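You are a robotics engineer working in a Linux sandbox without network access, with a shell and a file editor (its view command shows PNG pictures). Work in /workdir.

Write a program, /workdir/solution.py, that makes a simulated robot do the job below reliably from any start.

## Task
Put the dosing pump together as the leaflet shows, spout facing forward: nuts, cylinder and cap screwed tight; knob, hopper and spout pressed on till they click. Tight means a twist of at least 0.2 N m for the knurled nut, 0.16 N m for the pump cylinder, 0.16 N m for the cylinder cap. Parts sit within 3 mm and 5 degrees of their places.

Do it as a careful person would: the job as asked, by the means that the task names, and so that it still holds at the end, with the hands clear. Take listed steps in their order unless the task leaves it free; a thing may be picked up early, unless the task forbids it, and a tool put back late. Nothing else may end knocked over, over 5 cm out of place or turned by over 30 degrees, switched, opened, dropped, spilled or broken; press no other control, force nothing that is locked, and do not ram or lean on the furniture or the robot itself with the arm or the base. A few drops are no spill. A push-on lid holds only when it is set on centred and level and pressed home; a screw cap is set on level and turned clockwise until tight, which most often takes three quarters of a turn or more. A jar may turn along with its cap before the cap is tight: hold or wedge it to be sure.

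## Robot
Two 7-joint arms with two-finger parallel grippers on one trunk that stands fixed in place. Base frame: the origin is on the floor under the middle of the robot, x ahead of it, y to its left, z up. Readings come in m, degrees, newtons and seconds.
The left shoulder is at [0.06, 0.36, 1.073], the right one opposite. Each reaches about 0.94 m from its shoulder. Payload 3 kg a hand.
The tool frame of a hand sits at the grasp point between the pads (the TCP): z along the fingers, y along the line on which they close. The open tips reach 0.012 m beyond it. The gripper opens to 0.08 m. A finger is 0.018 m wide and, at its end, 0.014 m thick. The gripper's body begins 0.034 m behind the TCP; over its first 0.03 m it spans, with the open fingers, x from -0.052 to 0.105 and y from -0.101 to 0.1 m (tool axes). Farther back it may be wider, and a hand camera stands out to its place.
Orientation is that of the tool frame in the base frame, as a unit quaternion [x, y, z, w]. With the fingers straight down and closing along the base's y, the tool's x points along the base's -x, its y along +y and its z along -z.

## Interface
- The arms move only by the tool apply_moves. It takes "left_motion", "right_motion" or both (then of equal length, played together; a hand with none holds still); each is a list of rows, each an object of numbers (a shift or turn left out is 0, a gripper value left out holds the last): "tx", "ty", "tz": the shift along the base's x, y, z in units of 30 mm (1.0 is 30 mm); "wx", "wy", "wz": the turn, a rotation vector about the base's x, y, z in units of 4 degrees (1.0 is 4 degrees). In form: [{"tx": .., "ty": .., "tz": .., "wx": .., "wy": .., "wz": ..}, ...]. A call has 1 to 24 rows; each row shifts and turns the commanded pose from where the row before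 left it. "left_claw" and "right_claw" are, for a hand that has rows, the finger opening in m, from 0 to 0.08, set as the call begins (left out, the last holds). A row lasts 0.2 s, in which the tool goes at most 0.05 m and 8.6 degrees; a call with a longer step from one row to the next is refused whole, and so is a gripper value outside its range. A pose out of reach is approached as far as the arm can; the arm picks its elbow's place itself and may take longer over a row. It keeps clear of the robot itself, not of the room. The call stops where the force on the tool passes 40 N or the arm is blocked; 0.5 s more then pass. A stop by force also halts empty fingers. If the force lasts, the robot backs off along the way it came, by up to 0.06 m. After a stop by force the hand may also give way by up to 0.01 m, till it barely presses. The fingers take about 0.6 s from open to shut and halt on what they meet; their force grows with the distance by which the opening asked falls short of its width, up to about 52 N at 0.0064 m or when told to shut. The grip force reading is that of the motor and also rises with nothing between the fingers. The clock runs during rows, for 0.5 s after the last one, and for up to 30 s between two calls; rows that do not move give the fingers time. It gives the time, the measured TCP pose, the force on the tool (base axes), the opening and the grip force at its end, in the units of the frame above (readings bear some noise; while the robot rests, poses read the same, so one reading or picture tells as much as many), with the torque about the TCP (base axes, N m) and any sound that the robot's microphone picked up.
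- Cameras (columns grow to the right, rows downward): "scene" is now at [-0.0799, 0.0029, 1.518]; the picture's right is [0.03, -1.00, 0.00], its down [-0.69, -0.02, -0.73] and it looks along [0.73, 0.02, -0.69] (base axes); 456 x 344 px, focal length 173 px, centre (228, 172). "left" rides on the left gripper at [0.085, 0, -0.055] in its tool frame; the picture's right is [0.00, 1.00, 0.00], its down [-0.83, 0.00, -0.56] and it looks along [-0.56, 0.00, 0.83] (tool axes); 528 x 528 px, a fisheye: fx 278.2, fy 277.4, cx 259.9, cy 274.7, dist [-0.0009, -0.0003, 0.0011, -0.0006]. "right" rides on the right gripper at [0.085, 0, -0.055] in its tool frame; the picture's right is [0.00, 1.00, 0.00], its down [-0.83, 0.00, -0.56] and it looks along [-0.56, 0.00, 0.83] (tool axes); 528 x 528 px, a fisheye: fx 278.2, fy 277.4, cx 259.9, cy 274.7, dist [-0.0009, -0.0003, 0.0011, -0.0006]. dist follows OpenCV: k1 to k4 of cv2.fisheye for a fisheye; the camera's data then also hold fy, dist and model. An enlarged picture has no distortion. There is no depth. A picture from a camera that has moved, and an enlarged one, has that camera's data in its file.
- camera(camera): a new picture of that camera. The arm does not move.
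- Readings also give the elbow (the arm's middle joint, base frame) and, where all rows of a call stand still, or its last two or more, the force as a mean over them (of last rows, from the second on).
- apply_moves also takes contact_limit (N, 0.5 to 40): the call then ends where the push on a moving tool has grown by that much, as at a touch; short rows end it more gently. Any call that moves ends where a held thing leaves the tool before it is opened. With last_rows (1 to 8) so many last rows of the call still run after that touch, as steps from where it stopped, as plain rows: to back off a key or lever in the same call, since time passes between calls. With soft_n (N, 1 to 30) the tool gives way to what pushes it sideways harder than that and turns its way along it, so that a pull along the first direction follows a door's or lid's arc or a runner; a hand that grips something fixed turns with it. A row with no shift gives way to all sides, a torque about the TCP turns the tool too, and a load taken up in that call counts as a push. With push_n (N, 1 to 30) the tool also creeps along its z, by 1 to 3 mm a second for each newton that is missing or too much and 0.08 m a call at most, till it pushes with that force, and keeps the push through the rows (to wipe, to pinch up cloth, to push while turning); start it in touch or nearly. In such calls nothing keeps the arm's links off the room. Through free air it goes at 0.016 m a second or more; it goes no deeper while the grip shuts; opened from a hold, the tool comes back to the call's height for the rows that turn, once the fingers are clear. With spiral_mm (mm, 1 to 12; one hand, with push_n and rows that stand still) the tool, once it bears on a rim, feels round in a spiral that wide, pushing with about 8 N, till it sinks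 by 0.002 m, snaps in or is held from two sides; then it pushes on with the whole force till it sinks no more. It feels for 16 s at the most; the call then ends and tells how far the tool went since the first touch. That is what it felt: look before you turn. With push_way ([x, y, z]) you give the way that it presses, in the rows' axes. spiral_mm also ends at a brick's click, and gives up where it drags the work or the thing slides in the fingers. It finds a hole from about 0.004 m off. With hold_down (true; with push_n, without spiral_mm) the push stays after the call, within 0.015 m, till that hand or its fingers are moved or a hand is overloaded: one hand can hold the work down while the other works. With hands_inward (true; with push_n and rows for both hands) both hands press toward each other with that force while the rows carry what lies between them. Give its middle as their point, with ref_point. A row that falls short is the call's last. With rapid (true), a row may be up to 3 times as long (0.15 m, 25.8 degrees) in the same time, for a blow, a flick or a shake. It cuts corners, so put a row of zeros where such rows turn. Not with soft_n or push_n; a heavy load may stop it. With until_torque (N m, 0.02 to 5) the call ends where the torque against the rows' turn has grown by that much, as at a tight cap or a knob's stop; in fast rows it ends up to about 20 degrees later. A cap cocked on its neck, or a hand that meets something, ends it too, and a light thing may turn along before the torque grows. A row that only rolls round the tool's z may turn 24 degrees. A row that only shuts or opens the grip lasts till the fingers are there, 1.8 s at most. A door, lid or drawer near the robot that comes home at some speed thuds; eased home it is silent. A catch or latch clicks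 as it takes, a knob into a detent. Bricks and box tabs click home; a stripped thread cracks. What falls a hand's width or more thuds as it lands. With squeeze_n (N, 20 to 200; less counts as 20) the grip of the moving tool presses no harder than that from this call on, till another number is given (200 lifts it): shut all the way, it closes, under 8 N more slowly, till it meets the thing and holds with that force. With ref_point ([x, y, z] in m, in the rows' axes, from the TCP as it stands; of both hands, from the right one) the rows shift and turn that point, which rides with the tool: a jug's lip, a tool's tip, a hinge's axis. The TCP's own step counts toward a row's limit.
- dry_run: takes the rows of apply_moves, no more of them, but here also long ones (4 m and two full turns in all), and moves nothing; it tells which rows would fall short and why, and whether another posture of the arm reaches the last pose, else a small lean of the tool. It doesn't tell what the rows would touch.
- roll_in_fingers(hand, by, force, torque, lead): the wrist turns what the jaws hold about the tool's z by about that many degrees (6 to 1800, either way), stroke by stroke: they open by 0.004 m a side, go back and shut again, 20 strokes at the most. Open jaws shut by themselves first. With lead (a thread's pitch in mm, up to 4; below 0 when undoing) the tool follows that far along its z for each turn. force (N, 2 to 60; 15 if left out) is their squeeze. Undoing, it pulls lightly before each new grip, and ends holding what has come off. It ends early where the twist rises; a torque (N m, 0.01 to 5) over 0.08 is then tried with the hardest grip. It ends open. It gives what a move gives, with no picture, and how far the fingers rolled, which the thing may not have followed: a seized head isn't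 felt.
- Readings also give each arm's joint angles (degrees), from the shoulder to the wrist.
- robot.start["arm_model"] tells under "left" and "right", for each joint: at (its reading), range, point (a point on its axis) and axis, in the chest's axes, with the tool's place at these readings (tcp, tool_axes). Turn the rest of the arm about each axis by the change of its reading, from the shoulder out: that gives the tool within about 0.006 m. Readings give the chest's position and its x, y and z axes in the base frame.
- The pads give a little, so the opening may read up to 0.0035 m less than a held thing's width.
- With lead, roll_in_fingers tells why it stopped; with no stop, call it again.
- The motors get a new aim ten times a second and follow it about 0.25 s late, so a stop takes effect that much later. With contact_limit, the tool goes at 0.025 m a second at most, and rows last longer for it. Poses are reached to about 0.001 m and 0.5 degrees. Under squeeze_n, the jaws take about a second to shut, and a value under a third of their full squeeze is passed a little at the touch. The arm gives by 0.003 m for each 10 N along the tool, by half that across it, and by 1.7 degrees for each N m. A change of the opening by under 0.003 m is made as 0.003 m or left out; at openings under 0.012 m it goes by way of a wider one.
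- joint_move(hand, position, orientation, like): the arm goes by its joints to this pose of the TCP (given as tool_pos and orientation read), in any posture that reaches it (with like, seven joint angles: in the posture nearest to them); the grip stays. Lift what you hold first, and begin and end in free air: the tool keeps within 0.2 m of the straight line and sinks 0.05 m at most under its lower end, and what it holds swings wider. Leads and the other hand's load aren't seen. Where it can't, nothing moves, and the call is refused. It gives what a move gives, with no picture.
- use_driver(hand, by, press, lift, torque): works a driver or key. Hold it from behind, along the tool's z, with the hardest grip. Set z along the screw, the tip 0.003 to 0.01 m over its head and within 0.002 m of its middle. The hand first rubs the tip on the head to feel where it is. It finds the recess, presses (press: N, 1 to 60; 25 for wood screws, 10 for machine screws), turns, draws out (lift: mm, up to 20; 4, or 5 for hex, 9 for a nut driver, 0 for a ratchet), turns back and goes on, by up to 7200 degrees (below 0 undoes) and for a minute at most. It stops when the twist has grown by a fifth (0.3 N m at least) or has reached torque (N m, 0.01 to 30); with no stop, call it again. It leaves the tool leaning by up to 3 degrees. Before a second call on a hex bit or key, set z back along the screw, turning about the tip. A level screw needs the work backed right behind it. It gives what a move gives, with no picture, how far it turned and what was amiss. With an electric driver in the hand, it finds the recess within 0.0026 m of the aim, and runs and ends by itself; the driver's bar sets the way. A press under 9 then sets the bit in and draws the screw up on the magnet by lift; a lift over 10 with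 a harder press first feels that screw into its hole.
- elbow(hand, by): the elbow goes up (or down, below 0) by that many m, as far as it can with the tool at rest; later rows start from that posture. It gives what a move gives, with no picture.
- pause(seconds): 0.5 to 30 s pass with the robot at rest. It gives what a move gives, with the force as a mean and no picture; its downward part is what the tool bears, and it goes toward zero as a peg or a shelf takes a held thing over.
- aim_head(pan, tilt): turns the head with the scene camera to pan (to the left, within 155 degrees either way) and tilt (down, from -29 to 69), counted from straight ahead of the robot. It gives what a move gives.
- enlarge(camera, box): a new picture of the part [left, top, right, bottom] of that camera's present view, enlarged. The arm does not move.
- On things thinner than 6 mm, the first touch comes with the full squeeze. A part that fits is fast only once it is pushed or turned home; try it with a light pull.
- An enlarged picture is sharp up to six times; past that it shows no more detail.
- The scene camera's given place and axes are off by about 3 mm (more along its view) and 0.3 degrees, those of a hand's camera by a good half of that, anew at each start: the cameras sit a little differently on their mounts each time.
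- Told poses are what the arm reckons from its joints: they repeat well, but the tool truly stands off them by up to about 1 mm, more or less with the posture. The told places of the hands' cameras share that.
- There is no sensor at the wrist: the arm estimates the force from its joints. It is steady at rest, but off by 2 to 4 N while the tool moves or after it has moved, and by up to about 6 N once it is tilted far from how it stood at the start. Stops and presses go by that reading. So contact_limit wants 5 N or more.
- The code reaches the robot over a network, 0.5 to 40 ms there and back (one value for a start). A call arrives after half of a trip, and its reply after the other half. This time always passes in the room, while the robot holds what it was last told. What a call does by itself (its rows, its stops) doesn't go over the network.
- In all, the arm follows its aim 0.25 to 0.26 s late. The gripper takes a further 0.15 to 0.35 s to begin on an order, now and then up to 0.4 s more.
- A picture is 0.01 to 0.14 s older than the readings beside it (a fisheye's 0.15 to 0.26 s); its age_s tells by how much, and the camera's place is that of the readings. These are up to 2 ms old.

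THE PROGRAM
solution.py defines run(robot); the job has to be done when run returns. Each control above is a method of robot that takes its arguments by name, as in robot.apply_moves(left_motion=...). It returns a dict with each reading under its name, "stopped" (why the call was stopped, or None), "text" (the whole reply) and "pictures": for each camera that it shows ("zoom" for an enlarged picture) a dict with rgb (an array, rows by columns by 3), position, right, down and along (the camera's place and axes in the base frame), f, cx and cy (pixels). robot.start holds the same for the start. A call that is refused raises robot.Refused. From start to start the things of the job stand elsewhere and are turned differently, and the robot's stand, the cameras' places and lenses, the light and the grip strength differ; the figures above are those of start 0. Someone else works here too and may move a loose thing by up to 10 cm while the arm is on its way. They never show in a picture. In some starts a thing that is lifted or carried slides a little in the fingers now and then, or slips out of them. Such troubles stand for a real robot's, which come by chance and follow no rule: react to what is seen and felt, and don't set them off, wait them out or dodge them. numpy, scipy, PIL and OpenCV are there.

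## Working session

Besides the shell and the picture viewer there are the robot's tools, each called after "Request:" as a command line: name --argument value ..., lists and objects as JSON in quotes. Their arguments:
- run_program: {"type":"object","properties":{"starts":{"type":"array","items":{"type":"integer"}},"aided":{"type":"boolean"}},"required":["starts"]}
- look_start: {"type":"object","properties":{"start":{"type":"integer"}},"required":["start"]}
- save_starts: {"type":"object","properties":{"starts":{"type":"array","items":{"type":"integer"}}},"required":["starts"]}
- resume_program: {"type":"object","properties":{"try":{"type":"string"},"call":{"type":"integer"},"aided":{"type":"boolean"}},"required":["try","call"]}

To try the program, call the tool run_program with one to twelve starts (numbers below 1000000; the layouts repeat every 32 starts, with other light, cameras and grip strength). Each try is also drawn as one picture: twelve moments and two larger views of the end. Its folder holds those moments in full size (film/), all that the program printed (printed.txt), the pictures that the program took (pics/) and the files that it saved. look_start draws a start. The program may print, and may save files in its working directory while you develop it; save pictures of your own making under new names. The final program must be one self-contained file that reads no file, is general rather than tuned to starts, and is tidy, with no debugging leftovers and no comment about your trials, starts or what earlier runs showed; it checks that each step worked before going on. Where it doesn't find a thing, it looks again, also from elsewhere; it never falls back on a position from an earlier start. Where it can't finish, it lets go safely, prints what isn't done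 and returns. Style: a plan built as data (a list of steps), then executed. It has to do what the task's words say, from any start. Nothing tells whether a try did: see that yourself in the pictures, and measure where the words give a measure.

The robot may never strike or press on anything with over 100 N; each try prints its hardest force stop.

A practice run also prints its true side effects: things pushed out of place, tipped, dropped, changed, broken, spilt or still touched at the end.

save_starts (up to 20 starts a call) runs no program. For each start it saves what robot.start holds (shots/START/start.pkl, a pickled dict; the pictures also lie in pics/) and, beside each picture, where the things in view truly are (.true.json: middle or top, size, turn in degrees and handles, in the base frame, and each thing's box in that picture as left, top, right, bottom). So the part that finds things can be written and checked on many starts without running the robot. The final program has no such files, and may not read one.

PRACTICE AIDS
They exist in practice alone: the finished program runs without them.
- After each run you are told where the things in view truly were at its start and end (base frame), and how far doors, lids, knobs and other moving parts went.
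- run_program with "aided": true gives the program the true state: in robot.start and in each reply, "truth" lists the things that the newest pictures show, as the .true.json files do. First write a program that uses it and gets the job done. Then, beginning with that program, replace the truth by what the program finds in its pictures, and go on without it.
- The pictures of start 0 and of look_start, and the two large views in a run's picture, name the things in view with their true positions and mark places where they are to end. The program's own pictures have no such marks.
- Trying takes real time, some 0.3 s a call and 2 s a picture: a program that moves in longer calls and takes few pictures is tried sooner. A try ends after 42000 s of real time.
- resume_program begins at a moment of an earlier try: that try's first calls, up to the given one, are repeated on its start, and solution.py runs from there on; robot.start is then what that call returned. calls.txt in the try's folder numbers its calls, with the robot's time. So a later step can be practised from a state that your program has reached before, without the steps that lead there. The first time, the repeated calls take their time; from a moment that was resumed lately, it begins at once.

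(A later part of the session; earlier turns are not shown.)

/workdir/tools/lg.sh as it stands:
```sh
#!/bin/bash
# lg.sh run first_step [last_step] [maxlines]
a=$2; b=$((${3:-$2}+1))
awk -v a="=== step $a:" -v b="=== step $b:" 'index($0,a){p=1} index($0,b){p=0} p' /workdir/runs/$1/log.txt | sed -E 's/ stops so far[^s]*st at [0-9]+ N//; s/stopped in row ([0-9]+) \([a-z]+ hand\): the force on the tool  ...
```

```bash
cd /workdir; Q=" " W=230 tools/lg.sh 055_start5 1 4 90 | sed -E 's/ F \[[^]]*\] T-?[0-9.]+ w[0-9.]+//; s/(left|right) hand out of reach,approached as far as the arm can/SHORT/; s/ \(1 is at the shoulder\)//; s/position.*\] \[/[/' | grep -E -B1 -A1 "elbow|l(50|80|97|112) " | grep -v "^--" | head -40; cat /tmp/fz1.txt | cut -c1-250
```

```text
18 R r14 dt3.3  [725.6,-221.0,899.9] y-65 l-0 q7 77 ez1.29 Q<11,34,1,96,-0,50>
19 R r24 dt7.2  [619.8,0.1,1060.3] y95 l97 q7 -132 ez1.30 Q<56,35,-47,112,120,106>
20 R r2 dt0.9  [619.8,-0.2,1059.6] y95 l97 q7 -132 ez1.30 Q<56,35,-47,112,120,106>
20 >>> Done: cramp flip
21 R r21 dt4.7  [760.2,-50.4,880.1] y0 l0 q7 2 ez1.14 Q<56,71,-62,63,59,76>
22 R elbow r0 dt1.8 by: 0.3 [759.9,-50.5,880.1] y0 l0 q7 17 ez1.19 Q<35,54,-17,66,16,62> SHORT: row 1
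23 R r3 dt1.1  [760.6,-51.0,879.7] y-49 l-0 q7 63 ez1.19 Q<39,56,-24,65,22,64>
42 L r23 dt5.1  [619.5,0.6,1059.7] y-95 l0 q7 -44 ez1.31 Q<-14,35,60,90,-31,73>
43 L elbow r0 dt1.5 by: 0.3 [619.6,0.2,1059.5] y-95 l0 q7 -54 ez1.33 Q<7,24,31,91,-13,68> SHORT: row 1
44 L r14 dt3.3  [620.1,1.0,1060.2] y-95 l97 q7 -137 ez1.27 Q<-35,44,61,110,78,60>
45 L r14 dt3.4  [620.1,0.8,1060.3] y-94 l-0 q7 -55 ez1.33 Q<9,24,29,91,-12,68>
47 L r14 dt3.4  [619.1,0.1,1060.0] y-95 l-0 q7 -55 ez1.33 Q<9,23,28,91,-12,68>
48 L r14 dt3.3  [619.1,0.4,1059.1] y-95 l80 q7 -126 ez1.31 Q<-31,34,58,111,70,53>
49 L r14 dt3.4  [619.9,0.4,1059.6] y-95 l0 q7 -55 ez1.33 Q<8,24,29,91,-12,68>
51 L r14 dt3.4  [619.2,0.7,1060.0] y-94 l0 q7 -55 ez1.34 Q<9,23,28,92,-12,68>
52 L r17 dt3.9  [619.9,0.9,1059.6] y-95 l112 q7 -144 ez1.22 Q<-36,55,62,109,80,67>
53 L r17 dt3.9  [620.0,0.6,1059.4] y-95 l0 q7 -55 ez1.33 Q<8,24,29,92,-12,68>
57 L r2 dt0.9  [619.4,0.8,1059.2] y-95 l0 q7 -54 ez1.33 Q<8,24,30,92,-12,68>
58 L r11 dt2.7  [619.9,0.2,1059.9] y-95 l50 q7 -99 ez1.35 Q<-20,22,49,109,44,46>
59 L r11 dt2.8  [620.2,0.5,1059.8] y-95 l-0 q7 -54 ez1.33 Q<8,24,29,91,-12,68>
62 R r23 dt5.1  [620.1,0.4,1059.7] y95 l-0 q7 -56 ez1.33 Q<13,23,24,91,-10,68>
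63 R r14 dt3.3  [620.1,-0.4,1060.0] y95 l97 q7 -138 ez1.29 Q<-28,38,51,110,83,66>
64 R r14 dt3.4  [620.6,0.4,1059.7] y95 l0 q7 -56 ez1.33 Q<13,23,24,91,-10,68>
66 R r14 dt3.4  [620.2,0.0,1059.5] y95 l0 q7 -56 ez1.33 Q<13,23,24,91,-10,68>
67 R r14 dt3.3  [620.4,0.2,1059.5] y95 l80 q7 -128 ez1.32 Q<-24,29,48,110,75,58>
68 R r14 dt3.4  [620.4,0.0,1059.5] y95 l-0 q7 -56 ez1.33 Q<13,23,24,91,-10,68>
70 R r14 dt3.4  [620.1,0.2,1059.7] y95 l-0 q7 -56 ez1.33 Q<13,23,24,91,-10,68>
71 R r17 dt3.9  [620.6,-0.1,1060.0] y95 l112 q7 -145 ez1.25 Q<-30,48,54,108,86,74>
72 R r17 dt4.0  [619.9,0.2,1059.9] y95 l-0 q7 -56 ez1.33 Q<12,23,25,91,-10,68>
76 R r2 dt0.9  [620.3,0.0,1059.1] y95 l-0 q7 -56 ez1.33 Q<13,23,24,91,-10,68>
77 R r11 dt2.8  [620.4,-0.2,1059.6] y95 l50 q7 -101 ez1.35 Q<-12,20,40,108,48,48>
78 R r11 dt2.7  [620.2,0.1,1059.3] y95 l-0 q7 -56 ez1.33 Q<13,23,24,91,-10,68>
200 1 troubles 24 setbacks 22
201 9 troubles 36 setbacks 36
202 5 troubles 32 setbacks 26
203 10 troubles 34 setbacks 32
204 23 troubles 25 setbacks 23 Not done: setting the nut in on the IN side, screwing it tight {'force': 5, 'stand': 3, 'the arm fell short': 1, 'refused': 1}
205 17 troubles 27 setbacks 23
206 17 troubles 23 setbacks 22
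```

```bash
cd /workdir; ls; cat tools/dev.sh; grep -c . /tmp/fz1.txt; grep -c CRASH /tmp/fz1.txt; grep -c HELD /tmp/fz1.txt; ps aux | grep t_fuzz | head
```

```text
bak
data
dev
pics
runs
shots
solution.py
start0
tools
#!/bin/bash
# dev.sh [last_step] [resume_pickle]
cd /workdir; cat dev/p1_vision.py dev/p2_arm.py dev/p3_job.py dev/hook.py > solution.py
[ -n "$1" ] && echo "LAST = $1" >> solution.py
[ -n "$2" ] && echo "RESUME = '$2'" >> solution.py
python3 -c "import ast;ast.parse(open('/workdir/solution.py').read())"
10
0
0
agent    12599  0.0  0.0   4320  2664 ?        S    16:58   0:00 grep t_fuzz
```

```bash
cd /workdir; cat dev/p2_arm.py
```

```text
# ---------------------------------------------------------------- the arms

DOWN = np.diag([-1.0, 1.0, -1.0])
ROW_KEYS = ("tx", "ty", "tz", "wx", "wy", "wz")
HOPELESS = 20.0  # drawbacks from which on a pose is not used


class Setback(Exception):
    """Something went wrong that another attempt may mend."""


class Lost(Exception):
    """A part can't be found anywhere."""


def pointing(yaw, lean=0.0):
    """The tool's rotation with the fingers down, leaning by lean toward the bearing yaw."""
    return turn("z", yaw) @ turn("y", -lean) @ DOWN


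def heading(poses):
    return np.degrees(np.arctan2(-poses[..., 0, 1], poses[..., 1, 1]))


def lean_of(pose):
    forward, _, upward = turn("z", -heading(pose)) @ pose[:3, 2]
    return float(np.degrees(np.arctan2(forward, -upward)))


def raised(pose, height):
    return frame(UP * height) @ pose


def drawn_back(poses, distance):
    """Tool poses, each moved backward along its fingers."""
    result = np.array(poses)
    result[..., :3, 3] -= np.asarray(distance)[..., None] * poses[..., :3, 2]
    return result


def difference(start, end):
    """The shift (m) and the rotation vector (degrees), in base axes, from one pose to another."""
    return end[:3, 3] - start[:3, 3], np.degrees(Rotation.from_matrix(end[:3, :3] @ start[:3, :3].T).as_rotvec())


def carried(poses, points):
    """The points as each of several poses carries them."""
    return np.einsum("nij,pj->npi", poses[:, :3, :3], points) + poses[:, None, :3, 3]


def finger_points(width):
    inner = width / 2 / MM
    return np.vstack([lattice((-9, 0, 9), np.outer((-1, 1), (inner, inner + 14 + 0.3 * (12 - z))), z)
                      for z in (12, -3, -18, -33)])


@dataclass
class Gripper:
    """The fingers and the palm, as a shape that hides things from the hand's camera."""
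    width: float

    def contains(self, points):
        x, y, z = np.moveaxis(points, -1, 0)
        depth = np.abs(y) - self.width / 2
        fingers = (np.abs(x) < 0.011) & (z < 0.013) & (depth > -0.0005) & (depth < 0.016 + 0.3 * (0.012 - z))
        return fingers | ((np.abs(x) < 0.023) & (np.abs(y) < 0.103) & (z < -0.033))


BODY_POINTS = np.vstack([lattice((-21, -10, 0, 10, 21), np.linspace(-101, 101, 21), -34),
                         lattice((-21, 21), np.linspace(-101, 101, 21), (-50, -66, -82, -100)),
                         lattice((-53, -40, -28), (-16, 0, 16), (-44, -80)),
                         lattice((35, 50, 68, 86, 105), (-15, 0, 15), (-40, -80)),
                         (circle(6)[:, None] * 48 - UP * np.array([[130], [190], [250]])).reshape(-1, 3) * MM])


def beside_and_above(points, posts):
    """How far points are from the sides, and over the tops, of upright posts (rows of x, y, radius, top)."""
    offsets = points[..., None, :] - posts[:, [0, 1, 3]]
    return np.hypot(offsets[..., 0], offsets[..., 1]) - posts[:, 2], offsets[..., 2]


def gaps(points, posts):
    """How far each set of points keeps from the posts."""
    beside, above = beside_and_above(points, posts)
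    apart_both_ways = (beside > 0) & (above > 0)
    return np.where(apart_both_ways, np.hypot(beside, above), np.maximum(beside, above)).min((-1, -2), initial=1.0)


def lack(value, wanted, unit):
    """A cost that grows with how far a value falls short of what is wanted."""
    return (np.maximum(wanted - value, 0) / unit) ** 2


def crowding(gap, wanted):
    """The cost of a tight spot; it rises steeply where things would collide."""
    return 16 * lack(gap, wanted, wanted) + lack(gap, -MM, 0.6 * MM)


def strain(roll):
    """The cost of a wrist that is turned this far from the middle of its range."""
    return lack(-np.abs(wrapped(roll)), -125, 6)


def resemblance(poses, snag):
    """The cost of tool poses that are like one in which something went wrong."""
    near = np.linalg.norm(poses[:, :2, 3] - snag[:2, 3], axis=1) < 30 * MM
    cosines = (poses[:, :3, :3] * snag[:3, :3]).sum(1)
    return near * (1.5 + 2.5 * cosines[:, 1] ** 12 + 2 * np.maximum(cosines[:, 0], 0) ** 12)


class Hand:
    """One arm with its gripper and camera; the bench tells what it has to keep clear of."""

    def __init__(self, robot, side, bench):
        self.robot, self.side, self.bench = robot, side, bench
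        self.sign = 1 if side == "left" else -1
        self.shoulder = np.array([0.06, 0.36 * self.sign, 1.073])
        self.clicked = False
        self.parked = True
        self.cramped = False  # the last move fell short
        self.read(robot.start)
        self.aim = self.pose.copy()
        self.lens = Picture(robot.start["pictures"][side])
        self.camera = inverse(self.pose) @ self.lens.pose
        self.white = np.ones(3)
        self.load = None

    def read(self, reply):
        rotation = Rotation.from_quat(reply[f"{self.side}_orientation"]).as_matrix()
        self.pose = frame(reply[f"{self.side}_tool_pos"], rotation)
        self.force = np.array(reply[f"{self.side}_force"])
        self.elbow = np.array(reply[f"{self.side}_elbow"])
        self.width = reply[f"{self.side}_width"]
        self.wrist = self.sign * (reply[f"{self.side}_joint angles"][6] + 45)
        self.clicked |= "snap" in str(reply.get("heard"))
        return reply

    # ---- what the arm can do

    def easy_yaw(self, places):
        """The tool's yaw that leaves the wrist in the middle of its range."""
        offsets = places - self.shoulder
        return np.degrees(np.arctan2(offsets[..., 1], offsets[..., 0])) - 45 * self.sign

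    def roll(self, poses):
        return wrapped(heading(poses) - self.easy_yaw(poses[..., :3, 3]))

    def reach_to_spare(self, poses):
        along = poses[..., :3, 2]
        flange = poses[..., :3, 3] - 0.207 * along - self.shoulder
        return 0.719 - np.hypot((flange * along).sum(-1), np.linalg.norm(np.cross(flange, along), axis=-1) - 0.088)

    def forearm(self, poses):
        """For each tool pose, points on the axis of the joint at which the forearm ends."""
        along = poses[:, :3, 2]
        flange = poses[:, :3, 3] - 0.207 * along
        axis = np.cross(along, self.shoulder - flange)
        axis /= np.linalg.norm(axis, axis=1, keepdims=True)
        return (flange + 0.088 * np.cross(axis, along))[:, None] + axis[:, None] * [[-0.07], [0], [0.07]]

    def posts(self):
        """Upright posts that cover the gripper where it is."""
        points = moved(self.pose, np.vstack([BODY_POINTS, finger_points(self.width)]))
        return [(x, y, 4 * MM, z) for x, y, z in points[points[:, 2] > self.pose[2, 3]]]

    def within_reach(self, pose):
        """The pose, drawn in toward the shoulder as far as need be."""
        inward = (self.shoulder - place_of(pose)) * (1, 1, 0)
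        for _ in range(3):
            pose = frame(inward / np.linalg.norm(inward) * max(0, 4 * MM - self.reach_to_spare(pose))) @ pose
        return pose

    def drawbacks(self, poses, width, posts, watched=None):
        """A cost for each tool pose: for a stretched arm, a wrung wrist, tight spots, a blocked view, past setbacks."""
        body, forearm, outward = carried(poses, BODY_POINTS), self.forearm(poses), poses[:, :2, 3] - self.shoulder[:2]
        elbow_room = np.minimum(gaps(forearm, posts), self.bench.headroom(forearm)) - 55 * MM
        low, high = body.min((0, 1)), body.max((0, 1))
        posts = posts[(np.abs(posts[:, :2] - (low + high)[:2] / 2) < (high - low)[:2] / 2 + 0.04).all(1)]
        pointing_out = (poses[:, :2, 2] * outward).sum(1) / np.linalg.norm(outward, axis=1)
        lifted = raised(poses, np.clip(1.05 - poses[0, 2, 3], 0.05, 0.18))
        reach = np.minimum(self.reach_to_spare(poses), self.reach_to_spare(lifted) + 5 * MM)
        cost = (lack(reach, 16 * MM, 3.3 * MM) + strain(self.roll(poses)) + lack(-pointing_out, -0.65, 0.01)
                + 1.4 * crowding(gaps(body, posts), 10 * MM) + 3 * crowding(self.bench.headroom(body), 10 * MM)
                + 0.7 * crowding(gaps(carried(poses, finger_points(width)), posts), 5 * MM)
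                + crowding(elbow_room, 15 * MM))
        if watched is not None:
            eyes = (poses @ self.camera)[:, None, :3, 3] + 25 * MM * UP
            cost += 4 * (gaps(eyes + (watched - eyes) * np.linspace(0, 0.7, 12)[:, None], posts) < 3 * MM)
        return cost + sum(resemblance(poses, snag) for snag in self.bench.snags[-3:])

    # ---- moving

    def play(self, rows, claw=None, firmly=False, **options):
        """Plays rows and tells whether they were stopped; a stop that wasn't asked for is a setback."""
        may_stop = firmly or any(name in options for name in ("contact_limit", "until_torque", "push_n"))
        self.parked = False
        if claw is not None:
            options[f"{self.side}_claw"] = float(np.clip(claw, 0, 0.08))
        for first in range(0, len(rows), 24):
            reply = self.read(self.robot.apply_moves(**{f"{self.side}_motion": rows[first:first + 24]}, **options))
            self.cramped = "out of reach" in reply["text"]
            stop = reply["stopped"] or ("the arm fell short" if self.cramped else None)
            if stop:
                self.aim = self.pose.copy()
                if not may_stop or "left the tool" in stop:
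                    raise Setback(stop)
                return True
        return False

    def move(self, *poses, stride=0.035, still=0, **options):
        """Goes through the poses on straight lines."""
        rows = []
        for pose in poses:
            shift, rotation = difference(self.aim, pose)
            count = max(1, int(np.ceil(max(np.linalg.norm(shift) / stride, np.linalg.norm(rotation) / 8.3))))
            marks = np.round(np.linspace(0 * shift, shift, count + 1), 4)  # the arm takes shifts to 0.1 mm
            rows += [dict(zip(ROW_KEYS, np.r_[step / 0.03, rotation / 4 / count].tolist()))
                     for step in np.diff(marks, axis=0)]
            self.aim = frame(place_of(self.aim) + marks[-1], pose[:3, :3])
        return self.play(rows + [{}] * still, **options)

    def feel(self, *poses, **options):
        """Goes through the poses till it touches; a stop at the very start may be mere friction in the arm."""
        start = self.pose
        stopped = self.move(*poses, contact_limit=8, **options)
        if stopped and np.linalg.norm(difference(start, self.pose)[0]) < 5 * MM:
            stopped = self.move(*poses, contact_limit=15, **options)
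        return stopped

    def rise(self, height, **options):
        return self.move(raised(self.aim, height), **options)

    def wiggle(self, depth, radius, pivot=None, **options):
        """Goes down by depth on a star-shaped path, so that what bears on a rim slips off it.

        With a pivot, the tool mostly swings to and fro about that point."""
        start, count, corners = self.aim, 12, []
        for k in range(1, count):
            offset = turn("z", 154 * k) @ (radius, 0, 0)
            change = frame(offset)
            if pivot is not None:
                swing = np.degrees(offset[0] / apart(pivot, start[:, 3]))
                change = upright(pivot + 0.3 * offset, swing) @ frame(-pivot)
            corners.append(raised(change @ start, -depth * k / count))
        return self.move(*corners, raised(start, -depth), stride=1.1 * radius, **options)

    def spin(self, degrees, **options):
        """Sets the fingers, then turns the upright tool clockwise about itself."""
        count = max(1, int(np.ceil(abs(degrees) / 24)))
        self.aim = frame(place_of(self.aim), turn("z", -degrees) @ self.aim[:3, :3])
        return self.play([{}] + [{"wz": float(-degrees / count / 4)}] * count, **options)

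    def resume_aim(self):
        """At rest in free air: takes the measured pose for the commanded one if the two have come apart."""
        shift, rotation = difference(self.aim, self.pose)
        if np.linalg.norm(shift) > 1.5 * MM or np.linalg.norm(rotation) > 0.9:
            self.aim = self.pose.copy()

    def route(self, goal, count):
        """Poses straight across from the present aim to the goal, at no height, that keep the wrist in range."""
        ends = [np.r_[pose[:2, 3], 0, self.roll(pose), lean_of(pose)] for pose in (self.aim, goal)]
        return np.array([frame(way[:3], pointing(self.easy_yaw(way[:3]) + way[3], way[4]))
                         for way in np.linspace(*ends, count)])

    def travel(self, goal, **options):
        """Goes up as far as need be, across and down to the goal, and comes to rest there."""
        points = [BODY_POINTS, finger_points(max(self.width, options.get("claw", 0)))]
        if self.load:
            points.append(moved(self.load.grip, self.load.part.hull()))
        points = carried(self.route(goal, 24), np.vstack(points))
        beside, above = beside_and_above(points, self.bench.posts())
        height = max(TABLE + 50 * MM - points[..., 2].min(), 15 * MM - above[beside < 15 * MM].min(initial=1.0))
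        heights = np.maximum(np.linspace(self.aim[2, 3], goal[2, 3], 4), height)
        stations = [self.within_reach(raised(pose, z)) for pose, z in zip(self.route(goal, 4), heights)]
        first = 0 if height > self.aim[2, 3] + 4 * MM else 1
        last = 4 if height > goal[2, 3] + 4 * MM else 3
        self.move(*stations[first:last], self.within_reach(goal), still=2, **options)
        self.raise_elbow()
        self.resume_aim()

    def raise_elbow(self):
        """Raises an elbow that has swung aside for no need, as the wrist's range is reckoned with it up."""
        aside = np.cross(UP, place_of(drawn_back(self.pose, 0.207)) - self.shoulder)
        swing = (self.elbow - self.shoulder) @ aside / np.linalg.norm(aside)
        if abs(swing) > 0.07 and abs(self.roll(self.pose)) < 100 and abs(lean_of(self.pose)) < 25:
            self.read(self.robot.elbow(hand=self.side, by=0.3))

    def park(self):
        """Leaves the room over the table."""
        place = np.array([0.5, 0.42 * self.sign, 1.0])
        self.travel(frame(place, pointing(self.easy_yaw(place) + np.clip(self.roll(self.aim), -90, 90))))
        self.parked = True

    def untangle(self):
        """Takes an arm that may have run into a joint's end up, and back to a posture like its first one."""
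        eased = self.pose @ upright((0, 0, 0), self.wrist - np.clip(self.wrist, -130, 130))
        self.move(eased, contact_limit=20)
        self.move(self.within_reach(raised(eased, max(0, 1.05 - eased[2, 3]))), contact_limit=20)
        place = np.array([0.68, 0.2 * self.sign, 1.1])
        orientation = Rotation.from_matrix(pointing(self.easy_yaw(place))).as_quat()
        self.read(self.robot.joint_move(hand=self.side, position=place.tolist(), orientation=orientation.tolist(),
                                        like=list(self.robot.start[f"{self.side}_joint angles"])))
        self.aim = self.pose.copy()

    def settle(self, goal):
        """Goes to a near pose as exactly as the arm can."""
        self.move(goal, stride=0.015, still=1)
        shift, rotation = difference(self.pose, goal)
        if np.linalg.norm(shift) > 1.0 * MM or np.linalg.norm(rotation) > 0.4:
            self.aim = frame(place_of(goal) - 0.7 * shift,
                             Rotation.from_rotvec(-0.7 * rotation, True).as_matrix() @ goal[:3, :3])
            self.move(goal, still=1)

    def screw_home(self, torque, pitch, opening):
        """Screws on what is between the fingers, within the wrist's range; tells whether it met with the torque."""
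        self.spin(self.wrist - 15, claw=opening)
        reply = self.read(self.robot.roll_in_fingers(hand=self.side, by=140, force=40, torque=torque, lead=pitch))
        self.aim = self.pose.copy()
        return "torque asked for" in (reply["stopped"] or "")

    def close_on(self, width, squeeze, slack=2.5 * MM):
        self.move(claw=0, still=2, squeeze_n=squeeze)
        if not -2.5 * MM < self.width - width < slack:
            raise Setback(f"the jaws shut to {self.width / MM:.0f} mm instead of {width / MM:.0f} mm")

    # ---- seeing

    def picture(self, data):
        return Picture(data, self.pose @ self.camera, self.white).behind([Placed(Gripper(self.width), self.pose)])

    def view(self):
        """The camera's whole view."""
        return self.picture(self.robot.camera(camera=self.side)["pictures"][self.side])

    def closeup(self, points):
        """An enlarged picture that takes in these points."""
        pixels = self.lens.project(points, self.pose @ self.camera)
        low, high = pixels.min(0), pixels.max(0)
        half = float(np.clip((high - low).max() / 2, 44, 190))
        middle = np.clip((low + high) / 2, half + 1, 527 - half)
        box = [int(round(v)) for v in (*(middle - half), *(middle + half))]
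        return self.picture(self.robot.enlarge(camera=self.side, box=box)["pictures"]["zoom"])

    def calibrate(self):
        """Takes the white from the table top, and the camera's seat from where it shows the open fingertips."""
        self.white = np.ones(3)
        view = self.view()
        plan, shown = view.plan(np.arange(0.58, 0.9, 4 * MM), view.eye[1] + np.arange(-0.3, 0.3, 4 * MM), TABLE)
        brightness = plan[shown].sum(1)
        self.white = np.median(plan[shown][brightness > np.median(brightness)], 0)
        picture = self.closeup(moved(self.pose, lattice(9, (-60, 60), (-10, 15))))
        picture.screens = []
        seen = best(fit([picture], fingertips(self.width), frame(depth * picture.pose[:3, 2]) @ self.pose,
                        [3 * MM] * 3 + [0.15] * 3, slide=7 * MM) for depth in np.arange(-10, 11, 2) * MM)
        if seen.score > 0.5:
            self.camera = inverse(seen.pose) @ picture.pose
```

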